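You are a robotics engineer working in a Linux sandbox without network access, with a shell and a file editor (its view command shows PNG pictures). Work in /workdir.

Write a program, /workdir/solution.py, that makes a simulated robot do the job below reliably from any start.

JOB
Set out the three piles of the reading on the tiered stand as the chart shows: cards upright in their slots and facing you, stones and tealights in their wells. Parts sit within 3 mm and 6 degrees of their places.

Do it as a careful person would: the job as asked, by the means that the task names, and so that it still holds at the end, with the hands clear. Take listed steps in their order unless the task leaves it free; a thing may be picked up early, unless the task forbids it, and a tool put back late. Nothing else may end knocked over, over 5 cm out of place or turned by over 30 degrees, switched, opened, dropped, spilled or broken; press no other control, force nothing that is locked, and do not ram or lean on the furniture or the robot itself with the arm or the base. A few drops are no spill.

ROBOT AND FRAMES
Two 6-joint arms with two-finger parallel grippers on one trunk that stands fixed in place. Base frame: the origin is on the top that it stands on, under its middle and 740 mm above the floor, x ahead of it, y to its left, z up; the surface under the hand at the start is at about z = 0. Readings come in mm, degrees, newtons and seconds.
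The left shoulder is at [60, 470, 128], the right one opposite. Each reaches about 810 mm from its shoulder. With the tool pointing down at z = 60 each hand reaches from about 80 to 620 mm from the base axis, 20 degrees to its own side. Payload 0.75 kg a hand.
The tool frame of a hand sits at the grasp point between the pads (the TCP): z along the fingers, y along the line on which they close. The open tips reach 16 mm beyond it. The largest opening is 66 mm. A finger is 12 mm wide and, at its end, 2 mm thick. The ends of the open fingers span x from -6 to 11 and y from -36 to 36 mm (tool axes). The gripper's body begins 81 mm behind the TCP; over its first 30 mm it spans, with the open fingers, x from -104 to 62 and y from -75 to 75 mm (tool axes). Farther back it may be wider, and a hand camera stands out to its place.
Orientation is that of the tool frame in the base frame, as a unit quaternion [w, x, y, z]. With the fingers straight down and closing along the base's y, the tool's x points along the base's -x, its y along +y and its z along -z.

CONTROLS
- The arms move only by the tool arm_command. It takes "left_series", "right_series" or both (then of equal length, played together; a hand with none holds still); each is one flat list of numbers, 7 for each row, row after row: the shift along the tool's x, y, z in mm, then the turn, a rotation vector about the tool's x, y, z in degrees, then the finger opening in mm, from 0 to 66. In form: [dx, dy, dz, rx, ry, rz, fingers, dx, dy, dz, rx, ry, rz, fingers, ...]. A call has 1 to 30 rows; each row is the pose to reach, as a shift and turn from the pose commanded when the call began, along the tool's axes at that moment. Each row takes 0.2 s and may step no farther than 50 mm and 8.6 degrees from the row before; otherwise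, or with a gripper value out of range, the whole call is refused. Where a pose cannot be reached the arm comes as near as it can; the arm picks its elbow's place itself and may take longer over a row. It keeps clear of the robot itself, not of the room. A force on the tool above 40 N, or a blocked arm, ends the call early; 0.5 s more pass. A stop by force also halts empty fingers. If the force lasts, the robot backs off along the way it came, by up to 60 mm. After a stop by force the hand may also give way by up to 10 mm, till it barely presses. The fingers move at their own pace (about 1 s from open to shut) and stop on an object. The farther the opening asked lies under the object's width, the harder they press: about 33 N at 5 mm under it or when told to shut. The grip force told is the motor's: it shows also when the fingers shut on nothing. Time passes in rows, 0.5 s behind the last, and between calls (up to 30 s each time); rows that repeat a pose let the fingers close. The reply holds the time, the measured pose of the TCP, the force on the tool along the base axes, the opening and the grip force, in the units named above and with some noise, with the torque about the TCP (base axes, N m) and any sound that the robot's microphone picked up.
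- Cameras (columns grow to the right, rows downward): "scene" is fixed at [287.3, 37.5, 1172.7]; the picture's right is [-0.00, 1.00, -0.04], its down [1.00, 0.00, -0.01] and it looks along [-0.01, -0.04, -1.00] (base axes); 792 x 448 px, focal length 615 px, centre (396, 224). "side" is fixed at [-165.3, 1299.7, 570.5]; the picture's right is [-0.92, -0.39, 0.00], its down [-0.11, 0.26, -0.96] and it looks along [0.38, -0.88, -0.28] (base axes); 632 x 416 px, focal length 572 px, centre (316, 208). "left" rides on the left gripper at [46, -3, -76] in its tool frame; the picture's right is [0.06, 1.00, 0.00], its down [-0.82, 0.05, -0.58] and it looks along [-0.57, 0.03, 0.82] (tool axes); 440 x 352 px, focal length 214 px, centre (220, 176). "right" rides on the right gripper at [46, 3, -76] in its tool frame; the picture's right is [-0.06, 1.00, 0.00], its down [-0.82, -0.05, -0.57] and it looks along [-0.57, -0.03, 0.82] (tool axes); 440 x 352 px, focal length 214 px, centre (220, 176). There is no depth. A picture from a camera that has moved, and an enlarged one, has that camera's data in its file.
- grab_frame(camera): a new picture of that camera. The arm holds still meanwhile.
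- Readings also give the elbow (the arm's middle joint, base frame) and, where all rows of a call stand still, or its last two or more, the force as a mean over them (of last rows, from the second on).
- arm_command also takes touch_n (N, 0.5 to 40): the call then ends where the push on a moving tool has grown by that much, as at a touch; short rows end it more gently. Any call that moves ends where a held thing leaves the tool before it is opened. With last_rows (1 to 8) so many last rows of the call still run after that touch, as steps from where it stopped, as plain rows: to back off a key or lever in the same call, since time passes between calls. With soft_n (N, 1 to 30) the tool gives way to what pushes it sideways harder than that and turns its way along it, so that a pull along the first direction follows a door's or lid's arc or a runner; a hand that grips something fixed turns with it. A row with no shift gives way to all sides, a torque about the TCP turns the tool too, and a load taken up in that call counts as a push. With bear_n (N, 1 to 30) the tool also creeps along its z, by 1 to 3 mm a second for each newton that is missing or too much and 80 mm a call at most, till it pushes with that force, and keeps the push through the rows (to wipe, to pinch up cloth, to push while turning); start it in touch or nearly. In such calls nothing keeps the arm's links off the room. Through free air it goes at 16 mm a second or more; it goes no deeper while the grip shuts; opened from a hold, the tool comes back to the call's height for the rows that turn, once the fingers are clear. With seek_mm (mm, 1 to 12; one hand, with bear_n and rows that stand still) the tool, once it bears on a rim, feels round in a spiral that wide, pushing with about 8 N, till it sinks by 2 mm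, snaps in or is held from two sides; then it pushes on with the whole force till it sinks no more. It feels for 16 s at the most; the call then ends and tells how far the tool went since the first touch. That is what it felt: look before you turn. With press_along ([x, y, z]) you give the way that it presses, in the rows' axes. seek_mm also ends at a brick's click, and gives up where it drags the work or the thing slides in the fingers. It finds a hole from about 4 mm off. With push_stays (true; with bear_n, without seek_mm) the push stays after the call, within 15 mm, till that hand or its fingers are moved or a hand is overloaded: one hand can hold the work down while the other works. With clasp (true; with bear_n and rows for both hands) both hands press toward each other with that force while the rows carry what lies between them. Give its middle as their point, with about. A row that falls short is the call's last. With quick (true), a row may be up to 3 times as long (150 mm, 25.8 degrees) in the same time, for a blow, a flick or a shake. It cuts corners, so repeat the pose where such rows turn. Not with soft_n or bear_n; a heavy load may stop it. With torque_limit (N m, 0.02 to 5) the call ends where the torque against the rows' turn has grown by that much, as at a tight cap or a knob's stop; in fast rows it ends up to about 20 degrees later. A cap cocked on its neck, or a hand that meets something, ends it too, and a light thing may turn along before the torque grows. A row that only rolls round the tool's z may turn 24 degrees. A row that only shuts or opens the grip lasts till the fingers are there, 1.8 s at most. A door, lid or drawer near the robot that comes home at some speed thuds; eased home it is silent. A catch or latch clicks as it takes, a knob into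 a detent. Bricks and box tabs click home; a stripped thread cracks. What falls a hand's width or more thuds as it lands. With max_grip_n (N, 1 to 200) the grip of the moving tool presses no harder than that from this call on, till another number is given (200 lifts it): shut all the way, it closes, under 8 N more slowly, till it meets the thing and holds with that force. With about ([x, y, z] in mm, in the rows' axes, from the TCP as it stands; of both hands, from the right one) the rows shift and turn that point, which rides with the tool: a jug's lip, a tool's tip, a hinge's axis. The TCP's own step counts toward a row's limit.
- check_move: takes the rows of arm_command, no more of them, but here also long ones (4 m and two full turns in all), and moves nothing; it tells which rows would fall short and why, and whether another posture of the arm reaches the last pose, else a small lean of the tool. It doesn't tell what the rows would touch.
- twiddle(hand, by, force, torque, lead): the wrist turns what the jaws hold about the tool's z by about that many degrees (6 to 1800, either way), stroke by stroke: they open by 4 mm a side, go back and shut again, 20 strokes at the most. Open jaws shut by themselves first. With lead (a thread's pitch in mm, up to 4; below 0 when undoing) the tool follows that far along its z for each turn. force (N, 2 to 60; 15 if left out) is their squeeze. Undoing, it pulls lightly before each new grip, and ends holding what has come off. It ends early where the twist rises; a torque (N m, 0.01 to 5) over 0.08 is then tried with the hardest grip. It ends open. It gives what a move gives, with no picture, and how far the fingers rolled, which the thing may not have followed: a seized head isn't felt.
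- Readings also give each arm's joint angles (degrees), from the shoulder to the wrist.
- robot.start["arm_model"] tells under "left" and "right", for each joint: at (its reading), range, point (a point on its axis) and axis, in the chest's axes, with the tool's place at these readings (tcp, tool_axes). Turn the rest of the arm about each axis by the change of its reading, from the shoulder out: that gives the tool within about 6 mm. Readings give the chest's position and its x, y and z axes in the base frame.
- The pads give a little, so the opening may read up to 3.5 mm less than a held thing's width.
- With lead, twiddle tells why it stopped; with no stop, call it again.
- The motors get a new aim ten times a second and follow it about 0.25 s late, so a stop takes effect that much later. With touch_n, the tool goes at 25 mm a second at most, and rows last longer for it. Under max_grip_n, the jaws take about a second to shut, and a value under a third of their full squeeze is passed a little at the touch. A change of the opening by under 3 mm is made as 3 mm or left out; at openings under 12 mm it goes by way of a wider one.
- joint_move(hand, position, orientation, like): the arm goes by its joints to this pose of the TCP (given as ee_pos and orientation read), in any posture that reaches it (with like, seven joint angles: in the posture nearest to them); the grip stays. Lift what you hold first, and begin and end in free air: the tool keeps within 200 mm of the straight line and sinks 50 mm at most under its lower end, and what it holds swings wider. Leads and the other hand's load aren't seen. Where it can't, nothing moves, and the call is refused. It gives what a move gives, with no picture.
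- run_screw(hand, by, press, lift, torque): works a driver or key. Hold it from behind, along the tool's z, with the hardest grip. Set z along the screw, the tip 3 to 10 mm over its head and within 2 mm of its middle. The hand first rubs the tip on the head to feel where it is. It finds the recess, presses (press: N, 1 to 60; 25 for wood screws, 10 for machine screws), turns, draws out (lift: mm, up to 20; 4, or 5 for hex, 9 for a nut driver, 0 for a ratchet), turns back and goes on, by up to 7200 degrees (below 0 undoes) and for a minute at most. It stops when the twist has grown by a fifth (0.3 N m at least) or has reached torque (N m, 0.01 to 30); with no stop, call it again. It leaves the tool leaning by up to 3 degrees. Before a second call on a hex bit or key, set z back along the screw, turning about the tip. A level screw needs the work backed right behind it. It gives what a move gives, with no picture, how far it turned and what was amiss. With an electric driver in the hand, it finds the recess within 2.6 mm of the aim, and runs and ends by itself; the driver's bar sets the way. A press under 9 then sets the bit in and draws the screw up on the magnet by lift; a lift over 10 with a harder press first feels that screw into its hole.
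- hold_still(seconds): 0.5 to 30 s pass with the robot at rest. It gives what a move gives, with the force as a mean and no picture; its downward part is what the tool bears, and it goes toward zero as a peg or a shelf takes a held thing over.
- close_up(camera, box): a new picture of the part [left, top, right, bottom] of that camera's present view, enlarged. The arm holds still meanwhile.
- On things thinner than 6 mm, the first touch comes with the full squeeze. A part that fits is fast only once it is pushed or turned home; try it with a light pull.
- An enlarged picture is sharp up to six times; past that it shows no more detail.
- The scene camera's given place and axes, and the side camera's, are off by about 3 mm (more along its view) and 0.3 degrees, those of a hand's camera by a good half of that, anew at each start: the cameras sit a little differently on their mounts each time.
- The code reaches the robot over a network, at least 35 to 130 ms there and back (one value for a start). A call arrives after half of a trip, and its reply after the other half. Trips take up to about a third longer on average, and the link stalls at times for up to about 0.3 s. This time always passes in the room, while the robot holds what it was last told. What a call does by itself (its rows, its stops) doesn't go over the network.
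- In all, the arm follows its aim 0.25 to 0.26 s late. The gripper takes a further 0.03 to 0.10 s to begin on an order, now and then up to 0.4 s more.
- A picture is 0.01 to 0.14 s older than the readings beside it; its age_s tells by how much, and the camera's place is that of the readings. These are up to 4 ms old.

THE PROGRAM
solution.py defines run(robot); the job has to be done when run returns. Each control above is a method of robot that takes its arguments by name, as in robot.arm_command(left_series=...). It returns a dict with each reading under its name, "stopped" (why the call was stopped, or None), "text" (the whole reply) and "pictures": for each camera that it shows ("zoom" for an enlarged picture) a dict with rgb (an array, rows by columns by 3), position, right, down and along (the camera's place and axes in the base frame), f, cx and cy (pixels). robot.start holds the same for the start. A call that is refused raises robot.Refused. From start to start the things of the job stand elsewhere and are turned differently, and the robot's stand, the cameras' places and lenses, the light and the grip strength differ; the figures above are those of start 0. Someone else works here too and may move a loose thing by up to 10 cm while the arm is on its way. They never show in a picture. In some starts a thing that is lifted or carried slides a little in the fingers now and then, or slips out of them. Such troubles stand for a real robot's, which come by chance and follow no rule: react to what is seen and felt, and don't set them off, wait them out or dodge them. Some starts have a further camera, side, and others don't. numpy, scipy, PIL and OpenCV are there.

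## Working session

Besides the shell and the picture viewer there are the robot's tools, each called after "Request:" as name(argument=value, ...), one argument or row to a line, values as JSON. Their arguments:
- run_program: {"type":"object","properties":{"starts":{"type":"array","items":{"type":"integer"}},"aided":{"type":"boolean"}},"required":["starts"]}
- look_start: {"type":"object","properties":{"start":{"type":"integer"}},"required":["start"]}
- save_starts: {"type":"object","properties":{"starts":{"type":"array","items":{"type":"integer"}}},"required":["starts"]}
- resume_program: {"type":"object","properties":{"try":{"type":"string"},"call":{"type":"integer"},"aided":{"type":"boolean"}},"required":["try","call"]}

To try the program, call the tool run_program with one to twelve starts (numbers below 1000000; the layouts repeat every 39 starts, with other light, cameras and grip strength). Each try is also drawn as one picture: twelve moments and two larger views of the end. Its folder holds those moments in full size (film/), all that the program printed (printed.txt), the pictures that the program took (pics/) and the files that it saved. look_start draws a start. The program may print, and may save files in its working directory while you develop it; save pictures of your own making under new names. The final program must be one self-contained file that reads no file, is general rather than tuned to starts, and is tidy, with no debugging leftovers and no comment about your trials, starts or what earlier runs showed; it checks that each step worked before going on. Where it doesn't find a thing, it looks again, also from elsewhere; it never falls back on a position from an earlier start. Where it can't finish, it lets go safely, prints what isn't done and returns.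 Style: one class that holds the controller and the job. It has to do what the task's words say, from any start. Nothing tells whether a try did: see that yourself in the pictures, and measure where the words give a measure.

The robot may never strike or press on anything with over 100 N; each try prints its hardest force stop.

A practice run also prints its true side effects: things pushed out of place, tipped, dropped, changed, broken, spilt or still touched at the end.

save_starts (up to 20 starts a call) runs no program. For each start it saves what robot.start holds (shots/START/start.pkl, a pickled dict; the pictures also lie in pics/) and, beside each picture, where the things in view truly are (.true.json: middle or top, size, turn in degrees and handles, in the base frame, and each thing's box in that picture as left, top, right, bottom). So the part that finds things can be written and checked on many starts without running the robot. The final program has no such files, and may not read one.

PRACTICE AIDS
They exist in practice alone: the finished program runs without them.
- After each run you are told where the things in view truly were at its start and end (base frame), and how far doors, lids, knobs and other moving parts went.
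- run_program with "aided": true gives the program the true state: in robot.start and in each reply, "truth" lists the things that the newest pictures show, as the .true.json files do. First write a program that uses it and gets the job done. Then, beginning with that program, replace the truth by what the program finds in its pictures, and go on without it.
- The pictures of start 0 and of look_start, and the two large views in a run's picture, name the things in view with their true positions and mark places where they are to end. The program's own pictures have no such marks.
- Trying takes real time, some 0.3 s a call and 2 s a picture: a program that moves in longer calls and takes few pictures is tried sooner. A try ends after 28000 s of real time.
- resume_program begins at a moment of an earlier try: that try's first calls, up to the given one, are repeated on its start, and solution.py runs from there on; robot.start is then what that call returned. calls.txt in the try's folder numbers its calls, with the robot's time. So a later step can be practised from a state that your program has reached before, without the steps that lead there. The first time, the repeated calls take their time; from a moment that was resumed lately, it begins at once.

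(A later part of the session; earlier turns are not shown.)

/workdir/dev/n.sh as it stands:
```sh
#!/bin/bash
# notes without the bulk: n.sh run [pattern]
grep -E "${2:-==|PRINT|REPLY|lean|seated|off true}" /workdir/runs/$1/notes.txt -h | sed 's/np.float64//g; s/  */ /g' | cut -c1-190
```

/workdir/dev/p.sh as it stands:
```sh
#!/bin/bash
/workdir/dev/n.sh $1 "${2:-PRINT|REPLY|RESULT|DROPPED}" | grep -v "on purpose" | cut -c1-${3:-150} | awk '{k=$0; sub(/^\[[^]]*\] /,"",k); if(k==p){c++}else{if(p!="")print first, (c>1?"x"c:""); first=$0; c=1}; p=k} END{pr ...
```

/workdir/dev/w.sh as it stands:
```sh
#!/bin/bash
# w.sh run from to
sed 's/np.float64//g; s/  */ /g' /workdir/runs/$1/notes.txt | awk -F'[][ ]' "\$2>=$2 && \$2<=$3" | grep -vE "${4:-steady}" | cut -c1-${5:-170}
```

Request:
run_program(
  starts=[78,81,83,90,91,93,94,96,98,105,108,112],
  aided=true,
)

```text
start 78: the program ran to its end; ended at 1761 s after 1019 calls; force stops 0; side effects: none; picture: runs/031_start78/film.png
truly, at the start (base frame, mm): moon card middle [312.0, -345.0, 82.0], turned -90.0 degrees; flame card middle [282.0, 345.0, 82.0], turned -90.0 degrees; leaf card middle [382.0, 345.0, 82.0], turned -90.0 degrees; heart card middle [432.0, -345.0, 82.0], turned -90.0 degrees; sun card middle [252.0, -345.0, 82.0], turned -90.0 degrees; star card middle [432.0, 345.0, 82.0], turned -90.0 degrees; river card middle [332.0, 345.0, 82.0], turned -90.0 degrees; key card middle [372.0, -345.0, 82.0], turned -90.0 degrees; feather card middle [232.0, 345.0, 82.0], turned -90.0 degrees; jade marker middle [486.0, -107.0, 14.0], turned 76.0 degrees; yellow tealight middle [310.0, 231.0, 17.0], turned 137.0 degrees; rose quartz marker middle [235.0, 248.0, 30.0],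 turned 148.0 degrees; teal tealight middle [243.0, -237.0, 17.0], turned 90.0 degrees; lapis marker middle [506.0, 347.0, 21.0], turned -114.0 degrees; pink tealight middle [468.0, -173.0, 13.0], turned -48.0 degrees; sun cloth middle [439.0, 564.0, 25.0], its own corners [[325.0, 579.0, 54.0], [368.0, 530.0, 1.0], [598.0, 545.0, 15.0], [463.0, 706.0, 12.0]], 31% lying open
truly, at the end (base frame, mm): moon card middle [371.0, 117.0, 138.0], turned -90.0 degrees; flame card middle [371.0, 2.0, 138.0], turned -90.0 degrees; leaf card middle [371.0, -117.0, 138.0], turned -90.0 degrees; heart card middle [329.0, 119.0, 113.0], turned -90.0 degrees; sun card middle [329.0, -1.0, 113.0], turned -90.0 degrees; star card middle [329.0, -117.0, 113.0], turned -90.0 degrees; river card middle [288.0, 117.0, 88.0], turned -90.0 degrees; key card middle [288.0, -1.0, 88.0], turned -90.0 degrees; feather card middle [147.0, 266.0, 8.0], turned -55.0 degrees; jade marker middle [226.0, 150.0, 40.0], turned 120.0 degrees; yellow tealight middle [226.0, 90.0, 30.0], turned 129.0 degrees; rose quartz marker middle [226.0, 30.0, 40.0], turned -149.0 degrees; teal tealight middle [226.0, -26.0, 30.0], turned 107.0 degrees; lapis marker middle [227.0, -88.0, 40.0], turned -171.0 degrees; pink tealight middle [227.0, -144.0, 30.0], turned 49.0 degrees; sun cloth middle [439.0, 564.0, 25.0], its own corners [[325.0, 579.0, 54.0], [368.0, 530.0, 1.0], [598.0, 545.0, 15.0], [463.0, 706.0, 12.0]], 31% lying open
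calls 1019 pics 244 t 1761 real 1437 cpu 150

start 81: the program ran to its end; ended at 1308 s after 764 calls; force stops 0; side effects: none; picture: runs/031_start81/film.png
truly, at the start (base frame, mm): moon card middle [313.0, -345.0, 82.0], turned -90.0 degrees; flame card middle [283.0, 345.0, 82.0], turned -90.0 degrees; leaf card middle [383.0, 345.0, 82.0], turned -90.0 degrees; heart card middle [433.0, -345.0, 82.0], turned -90.0 degrees; sun card middle [253.0, -345.0, 82.0], turned -90.0 degrees; star card middle [433.0, 345.0, 82.0], turned -90.0 degrees; river card middle [333.0, 345.0, 82.0], turned -90.0 degrees; key card middle [373.0, -345.0, 82.0], turned -90.0 degrees; feather card middle [233.0, 345.0, 82.0], turned -90.0 degrees; jade marker middle [480.0, -161.0, 15.0], turned 130.0 degrees; yellow tealight middle [358.0, 235.0, 17.0], turned -134.0 degrees; rose quartz marker middle [115.0, 160.0, 15.0], turned 47.0 degrees; teal tealight middle [243.0, -237.0, 17.0], turned 90.0 degrees; lapis marker middle [473.0, 47.0, 21.0], turned 61.0 degrees; pink tealight middle [436.0, -52.0, 17.0], turned -112.0 degrees; tiered stand middle [291.0, 0.0, 46.0], turned -90.0 degrees
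truly, at the end (base frame, mm): moon card middle [371.0, 119.0, 138.0], turned -90.0 degrees; flame card middle [371.0, 1.0, 138.0], turned -90.0 degrees; leaf card middle [372.0, -116.0, 138.0], turned -90.0 degrees; heart card middle [329.0, 118.0, 113.0], turned -90.0 degrees; sun card middle [329.0, -1.0, 113.0], turned -90.0 degrees; star card middle [329.0, -117.0, 113.0], turned -90.0 degrees; river card middle [287.0, 120.0, 88.0], turned -90.0 degrees; key card middle [287.0, 2.0, 88.0], turned -90.0 degrees; feather card middle [287.0, -119.0, 88.0], turned -90.0 degrees; jade marker middle [226.0, 151.0, 40.0], turned -165.0 degrees; yellow tealight middle [227.0, 91.0, 30.0], turned -137.0 degrees; rose quartz marker middle [227.0, 31.0, 40.0], turned -122.0 degrees; teal tealight middle [226.0, -26.0, 30.0], turned 88.0 degrees; lapis marker middle [226.0, -85.0, 40.0], turned 13.0 degrees; pink tealight middle [225.0, -144.0, 30.0], turned 153.0 degrees; sun cloth middle [439.0, 564.0, 25.0], its own corners [[325.0, 579.0, 54.0], [368.0, 530.0, 1.0], [598.0, 545.0, 15.0], [463.0, 706.0, 12.0]], 31% lying open
calls 764 pics 179 t 1308 real 1064 cpu 52

start 83: the program ran to its end; ended at 1488 s after 877 calls; force stops 0; side effects: none; picture: runs/031_start83/film.png
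truly, at the start (base frame, mm): moon card middle [312.0, -445.0, 82.0], turned -90.0 degrees; flame card middle [282.0, 245.0, 82.0], turned -90.0 degrees; leaf card middle [382.0, 245.0, 82.0], turned -90.0 degrees; heart card middle [432.0, -445.0, 82.0], turned -90.0 degrees; sun card middle [252.0, -445.0, 82.0], turned -90.0 degrees; star card middle [432.0, 245.0, 82.0], turned -90.0 degrees; river card middle [332.0, 245.0, 82.0], turned -90.0 degrees; key card middle [372.0, -445.0, 82.0], turned -90.0 degrees; feather card middle [232.0, 245.0, 82.0], turned -90.0 degrees; jade marker middle [435.0, -177.0, 30.0], turned -137.0 degrees; yellow tealight middle [157.0, 143.0, 13.0], turned -164.0 degrees; rose quartz marker middle [294.0, 160.0, 30.0], turned 26.0 degrees; teal tealight middle [243.0, -337.0, 17.0], turned 90.0 degrees; lapis marker middle [582.0, 246.0, 21.0], turned 106.0 degrees; pink tealight middle [432.0, -310.0, 17.0], turned 37.0 degrees; sun cloth middle [439.0, 464.0, 25.0], its own corners [[325.0, 479.0, 54.0], [368.0, 430.0, 1.0], [598.0, 445.0, 15.0], [463.0, 606.0, 12.0]], 31% lying open
truly, at the end (base frame, mm): moon card middle [371.0, 17.0, 138.0], turned -90.0 degrees; flame card middle [371.0, -101.0, 138.0], turned -90.0 degrees; leaf card middle [371.0, -219.0, 138.0], turned -90.0 degrees; heart card middle [329.0, 17.0, 113.0], turned -90.0 degrees; sun card middle [329.0, -99.0, 113.0], turned -90.0 degrees; star card middle [329.0, -218.0, 113.0], turned -90.0 degrees; river card middle [287.0, 19.0, 88.0], turned -90.0 degrees; key card middle [288.0, -99.0, 88.0], turned -90.0 degrees; feather card middle [287.0, -218.0, 88.0], turned -90.0 degrees; jade marker middle [226.0, 50.0, 40.0], turned -23.0 degrees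; yellow tealight middle [226.0, -9.0, 30.0], turned 125.0 degrees; rose quartz marker middle [226.0, -69.0, 40.0], turned 170.0 degrees; teal tealight middle [226.0, -126.0, 30.0], turned 120.0 degrees; lapis marker middle [227.0, -187.0, 40.0], turned 100.0 degrees; pink tealight middle [227.0, -244.0, 30.0], turned 130.0 degrees; sun cloth middle [439.0, 464.0, 25.0], its own corners [[325.0, 479.0, 54.0], [368.0, 430.0, 1.0], [598.0, 445.0, 15.0], [463.0, 606.0, 12.0]], 31% lying open
calls 877 pics 190 t 1488 real 1181 cpu 53

start 90: the program ran to its end; ended at 1674 s after 922 calls; force stops 0; side effects: none; picture: runs/031_start90/film.png
truly, at the start (base frame, mm): moon card middle [312.0, -345.0, 82.0], turned -90.0 degrees; flame card middle [282.0, 345.0, 82.0], turned -90.0 degrees; leaf card middle [382.0, 345.0, 82.0], turned -90.0 degrees; heart card middle [432.0, -345.0, 82.0], turned -90.0 degrees; sun card middle [252.0, -345.0, 82.0], turned -90.0 degrees; star card middle [432.0, 345.0, 82.0], turned -90.0 degrees; river card middle [332.0, 345.0, 82.0], turned -90.0 degrees; key card middle [372.0, -345.0, 82.0], turned -90.0 degrees; feather card middle [232.0, 345.0, 82.0], turned -90.0 degrees; jade marker middle [326.0, -456.0, 15.0], turned 18.0 degrees; yellow tealight middle [323.0, 237.0, 17.0], turned 90.0 degrees; rose quartz marker middle [171.0, 238.0, 30.0], turned 108.0 degrees; teal tealight middle [303.0, -252.0, 17.0], turned 164.0 degrees; lapis marker middle [438.0, 27.0, 30.0], turned -94.0 degrees; pink tealight middle [441.0, -75.0, 17.0], turned -150.0 degrees; sun cloth middle [439.0, 564.0, 25.0], its own corners [[325.0, 579.0, 54.0], [368.0, 530.0, 1.0], [598.0, 545.0, 15.0], [463.0, 706.0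, 12.0]], 31% lying open
truly, at the end (base frame, mm): moon card middle [371.0, 117.0, 138.0], turned -90.0 degrees; flame card middle [372.0, 1.0, 138.0], turned -90.0 degrees; leaf card middle [371.0, -117.0, 138.0], turned -90.0 degrees; heart card middle [329.0, 118.0, 113.0], turned -90.0 degrees; sun card middle [329.0, -1.0, 113.0], turned -90.0 degrees; star card middle [329.0, -117.0, 113.0], turned -90.0 degrees; river card middle [287.0, 119.0, 88.0], turned -90.0 degrees; key card middle [287.0, 0.0, 88.0], turned -90.0 degrees; feather card middle [287.0, -118.0, 88.0], turned -90.0 degrees; jade marker middle [226.0, 150.0, 40.0], turned -150.0 degrees; yellow tealight middle [226.0, 90.0, 30.0], turned 89.0 degrees; rose quartz marker middle [227.0, 30.0, 40.0], turned 108.0 degrees; teal tealight middle [226.0, -26.0, 30.0], turned -179.0 degrees; lapis marker middle [227.0, -87.0, 40.0], turned 145.0 degrees; pink tealight middle [227.0, -144.0, 30.0], turned 129.0 degrees; sun cloth middle [439.0, 564.0, 25.0], its own corners [[325.0, 579.0, 54.0], [368.0, 530.0, 1.0], [598.0, 545.0, 15.0], [463.0, 706.0, 12.0]], 31% lying open
calls 922 pics 210 t 1674 real 1273 cpu 58

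start 91: the program ran to its end; ended at 1579 s after 947 calls; force stops 0; side effects: none; picture: runs/031_start91/film.png
truly, at the start (base frame, mm): moon card middle [312.0, -345.0, 82.0], turned -90.0 degrees; flame card middle [282.0, 345.0, 82.0], turned -90.0 degrees; leaf card middle [382.0, 345.0, 82.0], turned -90.0 degrees; heart card middle [432.0, -345.0, 82.0], turned -90.0 degrees; sun card middle [252.0, -345.0, 82.0], turned -90.0 degrees; star card middle [432.0, 345.0, 82.0], turned -90.0 degrees; river card middle [332.0, 345.0, 82.0], turned -90.0 degrees; key card middle [372.0, -345.0, 82.0], turned -90.0 degrees; feather card middle [232.0, 345.0, 82.0], turned -90.0 degrees; jade marker middle [495.0, -170.0, 14.0], turned 84.0 degrees; yellow tealight middle [389.0, 241.0, 17.0], turned 178.0 degrees; rose quartz marker middle [194.0, 225.0, 30.0], turned 19.0 degrees; teal tealight middle [337.0, -262.0, 17.0], turned 85.0 degrees; lapis marker middle [486.0, 149.0, 14.0], turned -91.0 degrees; pink tealight middle [454.0, -74.0, 17.0], turned -16.0 degrees; tiered stand middle [291.0, 0.0, 46.0], turned -90.0 degrees
truly, at the end (base frame, mm): moon card middle [371.0, 117.0, 138.0], turned -90.0 degrees; flame card middle [371.0, 0.0, 138.0], turned -90.0 degrees; leaf card middle [371.0, -118.0, 138.0], turned -90.0 degrees; heart card middle [329.0, 119.0, 113.0], turned -90.0 degrees; sun card middle [329.0, 1.0, 113.0], turned -90.0 degrees; star card middle [329.0, -117.0, 113.0], turned -90.0 degrees; river card middle [287.0, 118.0, 88.0], turned -90.0 degrees; key card middle [287.0, 0.0, 88.0], turned -90.0 degrees; feather card middle [287.0, -117.0, 88.0], turned -90.0 degrees; jade marker middle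 [227.0, 150.0, 40.0], turned 60.0 degrees; yellow tealight middle [226.0, 90.0, 30.0], turned -126.0 degrees; rose quartz marker middle [225.0, 30.0, 40.0], turned 3.0 degrees; teal tealight middle [226.0, -26.0, 30.0], turned 28.0 degrees; lapis marker middle [227.0, -88.0, 40.0], turned -165.0 degrees; pink tealight middle [226.0, -144.0, 30.0], turned -32.0 degrees; sun cloth middle [439.0, 564.0, 25.0], its own corners [[325.0, 579.0, 54.0], [368.0, 530.0, 1.0], [599.0, 545.0, 15.0], [464.0, 706.0, 12.0]], 31% lying open
calls 947 pics 213 t 1579 real 1244 cpu 59

start 93: the program ran to its end; ended at 1367 s after 760 calls; force stops 0; side effects: none; picture: runs/031_start93/film.png
truly, at the start (base frame, mm): moon card middle [312.0, -345.0, 82.0], turned -90.0 degrees; flame card middle [282.0, 345.0, 82.0], turned -90.0 degrees; leaf card middle [382.0, 345.0, 82.0], turned -90.0 degrees; heart card middle [432.0, -345.0, 82.0], turned -90.0 degrees; sun card middle [252.0, -345.0, 82.0], turned -90.0 degrees; star card middle [432.0, 345.0, 82.0], turned -90.0 degrees; river card middle [332.0, 345.0, 82.0], turned -90.0 degrees; key card middle [372.0, -345.0, 82.0], turned -90.0 degrees; feather card middle [232.0, 345.0, 82.0], turned -90.0 degrees; jade marker middle [493.0, -74.0, 14.0], turned 85.0 degrees; yellow tealight middle [305.0, 227.0, 17.0], turned -139.0 degrees; rose quartz marker middle [215.0, 243.0, 30.0], turned -163.0 degrees; teal tealight middle [243.0, -237.0, 17.0], turned 90.0 degrees; lapis marker middle [427.0, 75.0, 30.0], turned 87.0 degrees; pink tealight middle [427.0, -240.0, 17.0], turned 90.0 degrees; tiered stand middle [291.0, 0.0, 46.0], turned -90.0 degrees
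truly, at the end (base frame, mm): moon card middle [371.0, 119.0, 138.0], turned -90.0 degrees; flame card middle [371.0, 1.0, 138.0], turned -90.0 degrees; leaf card middle [371.0, -117.0, 138.0], turned -90.0 degrees; heart card middle [329.0, 118.0, 113.0], turned -90.0 degrees; sun card middle [329.0, -1.0, 113.0], turned -90.0 degrees; star card middle [330.0, -119.0, 113.0], turned -90.0 degrees; river card middle [288.0, 118.0, 88.0], turned -90.0 degrees; key card middle [287.0, 0.0, 88.0], turned -90.0 degrees; feather card middle [287.0, -119.0, 88.0], turned -90.0 degrees; jade marker middle [226.0, 150.0, 40.0], turned 60.0 degrees; yellow tealight middle [225.0, 91.0, 30.0], turned -124.0 degrees; rose quartz marker middle [226.0, 32.0, 40.0], turned 157.0 degrees; teal tealight middle [226.0, -26.0, 30.0], turned 92.0 degrees; lapis marker middle [225.0, -88.0, 40.0], turned 162.0 degrees; pink tealight middle [226.0, -144.0, 30.0], turned 75.0 degrees; sun cloth middle [439.0, 564.0, 25.0], its own corners [[325.0, 579.0, 54.0], [368.0, 530.0, 1.0], [599.0, 545.0, 15.0], [464.0, 706.0, 12.0]], 31% lying open
calls 760 pics 179 t 1367 real 1084 cpu 49

start 94: the program ran to its end; ended at 1537 s after 899 calls; force stops 0; side effects: none; picture: runs/031_start94/film.png
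truly, at the start (base frame, mm): moon card middle [312.0, -345.0, 82.0], turned -90.0 degrees; flame card middle [282.0, 345.0, 82.0], turned -90.0 degrees; leaf card middle [382.0, 345.0, 82.0], turned -90.0 degrees; heart card middle [432.0, -345.0, 82.0], turned -90.0 degrees; sun card middle [252.0, -345.0, 82.0], turned -90.0 degrees; star card middle [432.0, 345.0, 82.0], turned -90.0 degrees; river card middle [332.0, 345.0, 82.0], turned -90.0 degrees; key card middle [372.0, -345.0, 82.0], turned -90.0 degrees; feather card middle [232.0, 345.0, 82.0], turned -90.0 degrees; jade marker middle [243.0, -222.0, 30.0], turned 20.0 degrees; yellow tealight middle [309.0, 223.0, 17.0], turned 71.0 degrees; rose quartz marker middle [202.0, 244.0, 30.0], turned -115.0 degrees; teal tealight middle [439.0, -141.0, 17.0], turned -56.0 degrees; lapis marker middle [496.0, 143.0, 21.0], turned 117.0 degrees; pink tealight middle [457.0, -236.0, 17.0], turned -80.0 degrees; sun cloth middle [439.0, 564.0, 25.0], its own corners [[325.0, 579.0, 54.0], [368.0, 530.0, 1.0], [598.0, 545.0, 15.0], [463.0, 706.0, 12.0]], 31% lying open
truly, at the end (base frame, mm): moon card middle [371.0, 117.0, 138.0], turned -90.0 degrees; flame card middle [371.0, 1.0, 138.0], turned -90.0 degrees; leaf card middle [371.0, -116.0, 138.0], turned -90.0 degrees; heart card middle [329.0, 119.0, 113.0], turned -90.0 degrees; sun card middle [329.0, 1.0, 113.0], turned -90.0 degrees; star card middle [329.0, -117.0, 113.0], turned -90.0 degrees; river card middle [288.0, 119.0, 88.0], turned -90.0 degrees; key card middle [287.0, 0.0, 88.0], turned -90.0 degrees; feather card middle [287.0, -117.0, 88.0], turned -90.0 degrees; jade marker middle [227.0, 150.0, 40.0], turned 83.0 degrees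; yellow tealight middle [225.0, 91.0, 30.0], turned 74.0 degrees; rose quartz marker middle [226.0, 30.0, 40.0], turned -110.0 degrees; teal tealight middle [225.0, -28.0, 30.0], turned -128.0 degrees; lapis marker middle [224.0, -86.0, 40.0], turned 15.0 degrees; pink tealight middle [226.0, -144.0, 30.0], turned -70.0 degrees; sun cloth middle [439.0, 564.0, 25.0], its own corners [[325.0, 579.0, 54.0], [368.0, 530.0, 1.0], [598.0, 545.0, 15.0], [463.0, 706.0, 12.0]], 31% lying open
calls 899 pics 202 t 1537 real 1220 cpu 53

start 96: the program ran to its end; ended at 2068 s after 1109 calls; force stops 0; side effects: none; picture: runs/031_start96/film.png
truly, at the start (base frame, mm): moon card middle [312.0, -345.0, 82.0], turned -90.0 degrees; flame card middle [282.0, 345.0, 82.0], turned -90.0 degrees; leaf card middle [382.0, 345.0, 82.0], turned -90.0 degrees; heart card middle [432.0, -345.0, 82.0], turned -90.0 degrees; sun card middle [252.0, -345.0, 82.0], turned -90.0 degrees; star card middle [432.0, 345.0, 82.0], turned -90.0 degrees; river card middle [332.0, 345.0, 82.0], turned -90.0 degrees; key card middle [372.0, -345.0, 82.0], turned -90.0 degrees; feather card middle [232.0, 345.0, 82.0], turned -90.0 degrees; jade marker middle [432.0, -188.0, 30.0], turned -75.0 degrees; yellow tealight middle [375.0, 256.0, 17.0], turned -177.0 degrees; rose quartz marker middle [191.0, 251.0, 30.0], turned 86.0 degrees; teal tealight middle [374.0, -229.0, 17.0], turned -94.0 degrees; lapis marker middle [453.0, 162.0, 30.0], turned -120.0 degrees; pink tealight middle [444.0, -111.0, 17.0], turned -45.0 degrees; sun cloth middle [439.0, 564.0, 25.0], its own corners [[325.0, 579.0, 54.0], [368.0, 530.0, 1.0], [599.0, 545.0, 15.0], [464.0, 706.0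, 12.0]], 31% lying open
truly, at the end (base frame, mm): moon card middle [371.0, 119.0, 138.0], turned -90.0 degrees; flame card middle [371.0, 1.0, 138.0], turned -90.0 degrees; leaf card middle [372.0, -118.0, 138.0], turned -90.0 degrees; heart card middle [329.0, 118.0, 113.0], turned -90.0 degrees; sun card middle [329.0, 1.0, 113.0], turned -90.0 degrees; star card middle [329.0, -118.0, 113.0], turned -90.0 degrees; river card middle [287.0, 118.0, 88.0], turned -90.0 degrees; key card middle [287.0, 1.0, 88.0], turned -90.0 degrees; feather card middle [287.0, -117.0, 88.0], turned -90.0 degrees; jade marker middle [226.0, 150.0, 40.0], turned -105.0 degrees; yellow tealight middle [226.0, 90.0, 30.0], turned -115.0 degrees; rose quartz marker middle [226.0, 30.0, 40.0], turned 114.0 degrees; teal tealight middle [225.0, -27.0, 30.0], turned -80.0 degrees; lapis marker middle [227.0, -87.0, 40.0], turned -16.0 degrees; pink tealight middle [227.0, -144.0, 30.0], turned -2.0 degrees; sun cloth middle [439.0, 564.0, 25.0], its own corners [[325.0, 579.0, 54.0], [368.0, 530.0, 1.0], [599.0, 545.0, 15.0], [464.0, 706.0, 12.0]], 31% lying open
calls 1109 pics 267 t 2068 real 1605 cpu 137

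start 98: the program ran to its end; ended at 1437 s after 839 calls; force stops 0; side effects: none; picture: runs/031_start98/film.png
truly, at the start (base frame, mm): moon card middle [312.0, -345.0, 82.0], turned -90.0 degrees; flame card middle [282.0, 345.0, 82.0], turned -90.0 degrees; leaf card middle [382.0, 345.0, 82.0], turned -90.0 degrees; heart card middle [432.0, -345.0, 82.0], turned -90.0 degrees; sun card middle [252.0, -345.0, 82.0], turned -90.0 degrees; star card middle [432.0, 345.0, 82.0], turned -90.0 degrees; river card middle [332.0, 345.0, 82.0], turned -90.0 degrees; key card middle [372.0, -345.0, 82.0], turned -90.0 degrees; feather card middle [232.0, 345.0, 82.0], turned -90.0 degrees; jade marker middle [398.0, -443.0, 14.0], turned 13.0 degrees; yellow tealight middle [312.0, 224.0, 17.0], turned -30.0 degrees; rose quartz marker middle [385.0, 244.0, 30.0], turned 105.0 degrees; teal tealight middle [243.0, -237.0, 17.0], turned 90.0 degrees; lapis marker middle [473.0, 138.0, 21.0], turned -145.0 degrees; pink tealight middle [353.0, -249.0, 17.0], turned -93.0 degrees; sun cloth middle [439.0, 564.0, 25.0], its own corners [[325.0, 579.0, 54.0], [368.0, 530.0, 1.0], [599.0, 545.0, 15.0], [464.0, 706.0, 12.0]], 31% lying open
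truly, at the end (base frame, mm): moon card middle [371.0, 117.0, 138.0], turned -90.0 degrees; flame card middle [371.0, 1.0, 138.0], turned -90.0 degrees; leaf card middle [371.0, -118.0, 138.0], turned -90.0 degrees; heart card middle [329.0, 118.0, 113.0], turned -90.0 degrees; sun card middle [329.0, 0.0, 113.0], turned -90.0 degrees; star card middle [329.0, -119.0, 113.0], turned -90.0 degrees; river card middle [288.0, 117.0, 88.0], turned -90.0 degrees; key card middle [287.0, 0.0, 88.0], turned -90.0 degrees; feather card middle [287.0, -117.0, 88.0], turned -90.0 degrees; jade marker middle [227.0, 150.0, 40.0], turned 149.0 degrees; yellow tealight middle [227.0, 90.0, 30.0], turned -35.0 degrees; rose quartz marker middle [226.0, 30.0, 40.0], turned 91.0 degrees; teal tealight middle [225.0, -26.0, 30.0], turned 141.0 degrees; lapis marker middle [225.0, -87.0, 40.0], turned 155.0 degrees; pink tealight middle [226.0, -144.0, 30.0], turned -123.0 degrees; sun cloth middle [439.0, 564.0, 25.0], its own corners [[325.0, 579.0, 54.0], [368.0, 530.0, 1.0], [599.0, 545.0, 15.0], [464.0, 706.0, 12.0]], 31% lying open
calls 839 pics 189 t 1436 real 1158 cpu 53

start 105: the program ran to its end; ended at 1519 s after 921 calls; force stops 0; side effects: none; picture: runs/031_start105/film.png
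truly, at the start (base frame, mm): moon card middle [312.0, -345.0, 82.0], turned -90.0 degrees; flame card middle [282.0, 345.0, 82.0], turned -90.0 degrees; leaf card middle [382.0, 345.0, 82.0], turned -90.0 degrees; heart card middle [432.0, -345.0, 82.0], turned -90.0 degrees; sun card middle [252.0, -345.0, 82.0], turned -90.0 degrees; star card middle [432.0, 345.0, 82.0], turned -90.0 degrees; river card middle [332.0, 345.0, 82.0], turned -90.0 degrees; key card middle [372.0, -345.0, 82.0], turned -90.0 degrees; feather card middle [232.0, 345.0, 82.0], turned -90.0 degrees; jade marker middle [347.0, -242.0, 30.0], turned 135.0 degrees; yellow tealight middle [304.0, 226.0, 17.0], turned -54.0 degrees; rose quartz marker middle [381.0, 261.0, 30.0], turned -86.0 degrees; teal tealight middle [243.0, -237.0, 17.0], turned 90.0 degrees; lapis marker middle [430.0, 259.0, 30.0], turned 82.0 degrees; pink tealight middle [403.0, -237.0, 17.0], turned 90.0 degrees; tiered stand middle [291.0, 0.0, 46.0], turned -90.0 degrees
truly, at the end (base frame, mm): moon card middle [370.0, 118.0, 138.0], turned -90.0 degrees; flame card middle [371.0, 1.0, 138.0], turned -90.0 degrees; leaf card middle [371.0, -117.0, 138.0], turned -90.0 degrees; heart card middle [329.0, 117.0, 113.0], turned -90.0 degrees; sun card middle [329.0, -1.0, 113.0], turned -90.0 degrees; star card middle [329.0, -118.0, 113.0], turned -90.0 degrees; river card middle [288.0, 118.0, 88.0], turned -90.0 degrees; key card middle [287.0, 1.0, 88.0], turned -90.0 degrees; feather card middle [287.0, -117.0, 88.0], turned -90.0 degrees; jade marker middle [226.0, 149.0, 40.0], turned -123.0 degrees; yellow tealight middle [226.0, 90.0, 30.0], turned -55.0 degrees; rose quartz marker middle [226.0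, 30.0, 40.0], turned -7.0 degrees; teal tealight middle [226.0, -28.0, 30.0], turned 103.0 degrees; lapis marker middle [227.0, -88.0, 40.0], turned -71.0 degrees; pink tealight middle [225.0, -145.0, 30.0], turned 52.0 degrees; sun cloth middle [439.0, 564.0, 25.0], its own corners [[325.0, 579.0, 54.0], [368.0, 530.0, 1.0], [599.0, 545.0, 15.0], [464.0, 706.0, 12.0]], 31% lying open
calls 921 pics 199 t 1519 real 1213 cpu 52

start 108: the program ran to its end; ended at 2146 s after 1162 calls; force stops 0; side effects: none; picture: runs/031_start108/film.png
truly, at the start (base frame, mm): moon card middle [312.0, -395.0, 82.0], turned -90.0 degrees; flame card middle [282.0, 295.0, 82.0], turned -90.0 degrees; leaf card middle [382.0, 295.0, 82.0], turned -90.0 degrees; heart card middle [432.0, -395.0, 82.0], turned -90.0 degrees; sun card middle [252.0, -395.0, 82.0], turned -90.0 degrees; star card middle [432.0, 295.0, 82.0], turned -90.0 degrees; river card middle [332.0, 295.0, 82.0], turned -90.0 degrees; key card middle [372.0, -395.0, 82.0], turned -90.0 degrees; feather card middle [232.0, 295.0, 82.0], turned -90.0 degrees; jade marker middle [419.0, -310.0, 30.0], turned 64.0 degrees; yellow tealight middle [323.0, 187.0, 17.0], turned 90.0 degrees; rose quartz marker middle [242.0, 161.0, 30.0], turned 86.0 degrees; teal tealight middle [272.0, -297.0, 17.0], turned -80.0 degrees; lapis marker middle [510.0, 242.0, 21.0], turned 127.0 degrees; pink tealight middle [452.0, -213.0, 17.0], turned -40.0 degrees; sun cloth middle [439.0, 514.0, 25.0], its own corners [[325.0, 529.0, 54.0], [368.0, 480.0, 1.0], [598.0, 495.0, 15.0], [463.0, 656.0, 12.0]], 31% lying open
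truly, at the end (base frame, mm): moon card middle [371.0, 66.0, 138.0], turned -90.0 degrees; flame card middle [371.0, -49.0, 138.0], turned -90.0 degrees; leaf card middle [371.0, -168.0, 138.0], turned -90.0 degrees; heart card middle [329.0, 69.0, 113.0], turned -90.0 degrees; sun card middle [329.0, -51.0, 113.0], turned -90.0 degrees; star card middle [329.0, -167.0, 113.0], turned -90.0 degrees; river card middle [287.0, 67.0, 88.0], turned -90.0 degrees; key card middle [287.0, -49.0, 88.0], turned -90.0 degrees; feather card middle [287.0, -168.0, 88.0], turned -90.0 degrees; jade marker middle [227.0, 100.0, 40.0], turned -42.0 degrees; yellow tealight middle [225.0, 41.0, 30.0], turned 71.0 degrees; rose quartz marker middle [226.0, -20.0, 40.0], turned 87.0 degrees; teal tealight middle [225.0, -77.0, 30.0], turned -122.0 degrees; lapis marker middle [226.0, -138.0, 40.0], turned 156.0 degrees; pink tealight middle [226.0, -194.0, 30.0], turned -52.0 degrees; sun cloth middle [439.0, 514.0, 25.0], its own corners [[325.0, 529.0, 54.0], [368.0, 480.0, 1.0], [598.0, 495.0, 15.0], [463.0, 656.0, 12.0]], 31% lying open
calls 1162 pics 274 t 2146 real 1607 cpu 73

start 112: the program ran to its end; ended at 1543 s after 800 calls; force stops 0; side effects: none; picture: runs/031_start112/film.png
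truly, at the start (base frame, mm): moon card middle [312.0, -345.0, 82.0], turned -90.0 degrees; flame card middle [282.0, 345.0, 82.0], turned -90.0 degrees; leaf card middle [382.0, 345.0, 82.0], turned -90.0 degrees; heart card middle [432.0, -345.0, 82.0], turned -90.0 degrees; sun card middle [252.0, -345.0, 82.0], turned -90.0 degrees; star card middle [432.0, 345.0, 82.0], turned -90.0 degrees; river card middle [332.0, 345.0, 82.0], turned -90.0 degrees; key card middle [372.0, -345.0, 82.0], turned -90.0 degrees; feather card middle [232.0, 345.0, 82.0], turned -90.0 degrees; jade marker middle [492.0, -77.0, 16.0], turned 93.0 degrees; yellow tealight middle [220.0, 226.0, 17.0], turned 6.0 degrees; rose quartz marker middle [126.0, 236.0, 14.0], turned 85.0 degrees; teal tealight middle [328.0, -244.0, 17.0], turned 6.0 degrees; lapis marker middle [481.0, 318.0, 21.0], turned -8.0 degrees; pink tealight middle [454.0, -134.0, 17.0], turned -4.0 degrees; sun cloth middle [439.0, 564.0, 25.0], its own corners [[325.0, 579.0, 54.0], [368.0, 530.0, 1.0], [599.0, 545.0, 15.0], [464.0, 706.0, 12.0]], 31% lying open
truly, at the end (base frame, mm): moon card middle [371.0, 119.0, 138.0], turned -90.0 degrees; flame card middle [372.0, 1.0, 138.0], turned -90.0 degrees; leaf card middle [372.0, -119.0, 138.0], turned -90.0 degrees; heart card middle [330.0, 119.0, 113.0], turned -90.0 degrees; sun card middle [330.0, 1.0, 113.0], turned -90.0 degrees; star card middle [329.0, -118.0, 113.0], turned -90.0 degrees; river card middle [287.0, 117.0, 88.0], turned -90.0 degrees; key card middle [287.0, -1.0, 88.0], turned -90.0 degrees; feather card middle [287.0, -117.0, 88.0], turned -90.0 degrees; jade marker middle [225.0, 149.0, 40.0], turned 150.0 degrees; yellow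 tealight middle [225.0, 91.0, 30.0], turned -11.0 degrees; rose quartz marker middle [226.0, 30.0, 40.0], turned -60.0 degrees; teal tealight middle [226.0, -26.0, 30.0], turned -71.0 degrees; lapis marker middle [227.0, -87.0, 40.0], turned -165.0 degrees; pink tealight middle [226.0, -144.0, 30.0], turned -31.0 degrees; sun cloth middle [439.0, 564.0, 25.0], its own corners [[325.0, 579.0, 54.0], [368.0, 530.0, 1.0], [599.0, 545.0, 15.0], [464.0, 706.0, 12.0]], 31% lying open
calls 800 pics 193 t 1543 real 1159 cpu 56
```

```bash
cd /workdir; for s in 78 81 83 90 91 93 94 96 98 105 108 112; do echo "--- $s"; dev/p.sh 031_start$s "PRINT|REPLY|LOST|pickup|ANCHOR.*xx" 170 | head -24; done
```

```text
--- 78
[268 t=445 p78] REPLY stopped in row 8 (left hand): the held thing left the tool; the commanded pose is now the measured one [] [28.9, 24.6, 0.0, 66.2, 14.0, 71.8, -63.2] 
[269 t=446 p78] LOST lapis marker tool [510.4 171.5 182.4] 
[272 t=450 p78] PRINT the left arm was stopped in row 8 (left hand): the held thing left the tool; the commanded pose is now the measured one 
[600 t=890 p128] REPLY stopped in row 9 (left hand): the held thing left the tool; the commanded pose is now the measured one [] [28.6, -38.1, 0.0, 95.5, 23.9, 98.5, -79. 
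[609 t=899 p128] LOST feather card tool [191.2 316.1 387.5] 
[612 t=903 p128] PRINT the left arm was stopped in row 9 (left hand): the held thing left the tool; the commanded pose is now the measured one 
[1019 t=1761 p243] PRINT Not done: the low card of pile 3 
--- 81
[764 t=1308 p178] PRINT The reading is set out. 
--- 83
[206 t=349 p65] PRINT the green stone of pile 1 has been moved 
[877 t=1488 p189] PRINT The reading is set out. 
--- 90
[922 t=1674 p209] PRINT The reading is set out. 
--- 91
[128 t=214 p45] REPLY stopped in row 10 (right hand): the held thing left the tool; the commanded pose is now the measured one [] [8.3, -28.6, 0.0, 105.3, -3.4, 99.6, 8.1 
[130 t=215 p45] LOST teal tealight tool [ 343.4 -200.9 145.7] 
[132 t=219 p45] PRINT the right arm was stopped in row 10 (right hand): the held thing left the tool; the commanded pose is now the measured one 
[370 t=593 p105] REPLY stopped in row 9 (right hand): the held thing left the tool; the commanded pose is now the measured one [] [8.3, -28.8, 0.0, 105.5, -3.5, 99.3, 8.2 
[372 t=594 p105] LOST jade marker tool [ 122.9 -129.7 59.9] 
[374 t=598 p105] PRINT the right arm was stopped in row 9 (right hand): the held thing left the tool; the commanded pose is now the measured one 
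[947 t=1579 p212] PRINT The reading is set out. 
--- 93
[94 t=173 p37] PRINT the pink stone of pile 2 has been moved 
[760 t=1367 p178] PRINT The reading is set out. 
--- 94
[899 t=1537 p201] PRINT The reading is set out. 
--- 96
[299 t=506 p83] LOST leaf card tool [ 379.8 -101. 243. ] 
[301 t=509 p83] PRINT the top card of pile 3 has slipped 
[887 t=1389 p190] PRINT the blue stone of pile 3 is not where it seemed to be 
[917 t=1605 p200] == pickup leaf card left 8.5 w 26.36 pad [38.7 71. ] z [0.02, -0.76, -0.65] at [464.6 194.7 31.6] tilt 72 
[923 t=1635 p203] == pickup leaf card left 8.5 w 26.36 pad [38.7 71. ] z [0.02, -0.76, -0.65] at [464.6 194.8 31.6] tilt 72 
[1015 t=1867 p227] PRINT the blue stone of pile 3 is not to be seen 
[1109 t=2068 p266] PRINT The reading is set out. 
--- 98
[839 t=1436 p188] PRINT The reading is set out. 
--- 105
[186 t=314 p59] REPLY stopped in row 9 (left hand): the held thing left the tool; the commanded pose is now the measured one [] [44.7, 10.7, 0.0, 107.8, -23.7, 65.1, -73. 
[187 t=315 p59] LOST rose quartz marker tool [377.4 266.1 83.4] 
[190 t=320 p59] PRINT the left arm was stopped in row 9 (left hand): the held thing left the tool; the commanded pose is now the measured one 
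[227 t=376 p69] REPLY stopped in row 9 (right hand): the held thing left the tool; the commanded pose is now the measured one [] [7.8, -28.3, 0.0, 105.7, 1.0, 98.9, 7.2]  
[229 t=378 p69] LOST pink tealight tool [ 406. -229. 77.7] 
[231 t=382 p69] PRINT the right arm was stopped in row 9 (right hand): the held thing left the tool; the commanded pose is now the measured one 
[921 t=1519 p198] PRINT The reading is set out. 
--- 108
[1001 t=1678 p210] PRINT the blue stone of pile 3 is not where it seemed to be 
[1076 t=1966 p236] PRINT the blue stone of pile 3 is not to be seen 
[1139 t=2101 p264] PRINT the blue stone of pile 3 is not where it seemed to be 
[1162 t=2146 p273] PRINT Not done: the blue stone of pile 3 
--- 112
[800 t=1543 p192] PRINT The reading is set out. 
```

```bash
cd /workdir; dev/w.sh 031_start78 585 660 "steady" 190 | head -40; echo ...; dev/n.sh 031_start78 "feather" | tail -22; echo; dev/w.sh 031_start108 985 1165 "steady|scene" 170 | grep -E "lapis|blue" | head -30
```

```text
[588 t=865 p125] fit card star card right 257 0.71 err [ 1.7 -0.2 0.4] tilt 0.1/0
[588 t=865 p125] fit card star card right 252 0.69 err [ 1.6 -0.3 0.5] tilt 0.1/0
[588 t=865 p125] toss 12.0 tip -2.2 w 18.2 lean 0.1 true ([-1.0, 1.1, -0.0], 0)
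[590 t=867 p126] fit card star card right 297 0.75 err [ 1.6 -0.3 0.4] tilt 0.2/0
[590 t=867 p126] fit card star card right 295 0.74 err [ 1.6 -0.2 0.4] tilt 0.2/0
[590 t=867 p126] off true ([-1.0, 1.1, -0.0], 0)
[590 t=867 p126] == DONE star card [0.6 0.8 0.4] 0.2 true ([-1.0, 1.1, -0.0], 0)
[590 t=867 p126] == plan feather card left 1.4 goal z [0.01, -0.5, -0.87] at [233.1 343.4 81.7] off [-52.4 463. -6.3]
[593 t=876 p127] fit card feather card left 292 0.81 err [ 2.6 -0. -2.1] tilt 0.6/0
[593 t=876 p127] fit card feather card left 286 0.79 err [ 1.9 0. -0.8] tilt 0.2/0
[596 t=884 p127] shut 0.0 28.5 idle 22.625
[598 t=887 p127] lifted lag [-0.5 -1.6 0.6]
[599 t=887 p128] scene 281 0.98 [0.01, -0.08, 0.0]
[600 t=890 p128] REPLY stopped in row 9 (left hand): the held thing left the tool; the commanded pose is now the measured one [] [28.6, -38.1, 0.0, 95.5, 23.9, 98.5, -79.2] [8.3, -27.6, 0.0,
[604 t=894 p128] ANCHOR left [-0.1 -0. -0. 0.2 -0. 0. ]
[609 t=899 p128] LOST feather card tool [191.2 316.1 387.5]
[611 t=902 p128] ANCHOR right [ 0.1 0.1 -0. -0.1 -0. -0.1]
[612 t=903 p128] PRINT the left arm was stopped in row 9 (left hand): the held thing left the tool; the commanded pose is now the measured one
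[613 t=903 p129] scene 270 0.98 [0.01, -0.08, 0.01]
[615 t=908 p130] fit card feather card left 66 0.18 err [86.4 88.8 71.6] tilt 1.6/94
[617 t=910 p131] fit card feather card left 79 0.2 err [94.8 84.6 89.1] tilt 3.3/94
[620 t=916 p132] fit card feather card right 56 0.15 err [ 139.3 -376.8 83.7] tilt 1.2/94
[622 t=918 p133] fit card feather card right 70 0.18 err [ 138.6 -391.7 82.2] tilt 0.2/94
[624 t=922 p134] fit lead feather card scene 260 0.83 err [ 0.9 -0.8 -0.2] tilt 93.2/94
[629 t=948 p137] fit fallen feather card left 680 0.73 err [ 1. 0.4 -0.9] tilt 93.4/94
[629 t=948 p137] == NO PLAN feather card [-138.8 384.9 -80.9] 93.4 true ([-141.0, 384.1, -80.0], 94)
[629 t=948 p137] == plan flame card left 1.0 goal z [0.0, -0.5, -0.86] at [282.8 343. 81.9] off [-87. 344.8 -56.1]
[631 t=956 p138] fit card flame card left 250 0.68 err [ 3. 0.2 -1.6] tilt 0.4/0
[631 t=956 p138] fit card flame card left 247 0.67 err [ 2.3 0.2 -0.4] tilt 0.1/0
[634 t=964 p138] shut 0.0 26.7 idle 22.625
[636 t=967 p138] lifted lag [-0.1 -1.2 0.8]
[637 t=967 p139] scene 272 0.99 [-0.0, -0.1, -0.01]
[640 t=978 p140] fit card flame card right 281 0.75 err [-0.5 -0.5 -0.2] tilt 1.8/2
[640 t=978 p140] gauged foot-goal [ 0.3 1.9 41.9 0.4 1.8] sq 26.6
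[642 t=979 p141] fit card flame card right 268 0.73 err [ 0.2 -0.7 -0.1] tilt 2.2/2
[642 t=979 p141] gauged foot-goal [-0.4 0.4 24. 0.2 2.1] sq 26.5
[651 t=989 p141] seated 12.1/-2.9 7.1/-4.5 6.5/-1.7 4.0/-0.6 1.0/-0.1 -0.1/2.1 -0.3/5.5 [-2. 1.7 -0.2 -0.1 2.6] pad 3.7
[656 t=994 p142] fit card flame card right 236 0.69 err [-0.1 0.8 -0.7] tilt 0.8/0
[656 t=994 p142] fit card flame card right 225 0.66 err [-0.3 0.4 -0.3] tilt 0.2/0
[656 t=994 p142] toss 12.0 tip -2.8 w 18.2 lean 0.2 true ([0.0, 1.1, -0.0], 0)
...
[56 t=81 p20] fit card feather card left 268 0.67 err [ 2.2 -0.2 -0.3] tilt 0.5/0
[590 t=867 p126] == plan feather card left 1.4 goal z [0.01, -0.5, -0.87] at [233.1 343.4 81.7] off [-52.4 463. -6.3]
[593 t=876 p127] fit card feather card left 292 0.81 err [ 2.6 -0. -2.1] tilt 0.6/0
[593 t=876 p127] fit card feather card left 286 0.79 err [ 1.9 0. -0.8] tilt 0.2/0
[609 t=899 p128] LOST feather card tool [191.2 316.1 387.5]
[615 t=908 p130] fit card feather card left 66 0.18 err [86.4 88.8 71.6] tilt 1.6/94
[617 t=910 p131] fit card feather card left 79 0.2 err [94.8 84.6 89.1] tilt 3.3/94
[620 t=916 p132] fit card feather card right 56 0.15 err [ 139.3 -376.8 83.7] tilt 1.2/94
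[622 t=918 p133] fit card feather card right 70 0.18 err [ 138.6 -391.7 82.2] tilt 0.2/94
[624 t=922 p134] fit lead feather card scene 260 0.83 err [ 0.9 -0.8 -0.2] tilt 93.2/94
[629 t=948 p137] fit fallen feather card left 680 0.73 err [ 1. 0.4 -0.9] tilt 93.4/94
[629 t=948 p137] == NO PLAN feather card [-138.8 384.9 -80.9] 93.4 true ([-141.0, 384.1, -80.0], 94)
[880 t=1442 p186] fit fallen feather card left 682 0.73 err [ 0.8 0.5 -1.1] tilt 93.5/94
[880 t=1442 p186] == NO PLAN feather card [-138.9 384.9 -81.1] 93.5 true ([-141.0, 383.9, -80.0], 94)
[928 t=1555 p206] fit fallen feather card left 695 0.74 err [ 0.8 0.3 -0.8] tilt 86.6/94
[928 t=1555 p206] == NO PLAN feather card [-138.9 384.6 -80.8] 86.6 true ([-141.0, 383.9, -80.0], 94)
[976 t=1667 p226] fit fallen feather card left 688 0.74 err [ 1. 0.3 -0.5] tilt 86.7/94
[976 t=1667 p226] == NO PLAN feather card [-138.8 384.7 -80.5] 86.7 true ([-141.0, 383.9, -80.0], 94)

[1001 t=1678 p210] fit part lapis marker right 65 0.54 err [ 7.8 -0.2 -7.2] tilt 112.0/0
[1001 t=1678 p210] PRINT the blue stone of pile 3 is not where it seemed to be
[1001 t=1678 p210] == NO PLAN lapis marker None None true ([-0.1, -1.2, 0.0], 0)
[1076 t=1966 p236] PRINT the blue stone of pile 3 is not to be seen
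[1119 t=2052 p255] fit part lapis marker right 98 0.99 err [-0.1 0.8 1.4] tilt 1.1/0
[1119 t=2052 p255] == DONE lapis marker [-0.2 -0.3 1.4] 1.1 true ([-0.1, -1.2, 0.0], 0)
[1139 t=2101 p264] fit part lapis marker right 60 0.5 err [ 6.1 -0.4 -5.4] tilt 113.5/0
[1139 t=2101 p264] PRINT the blue stone of pile 3 is not where it seemed to be
[1139 t=2101 p264] == NO PLAN lapis marker None None true ([-0.1, -1.2, 0.0], 0)
[1162 t=2146 p273] PRINT Not done: the blue stone of pile 3
```

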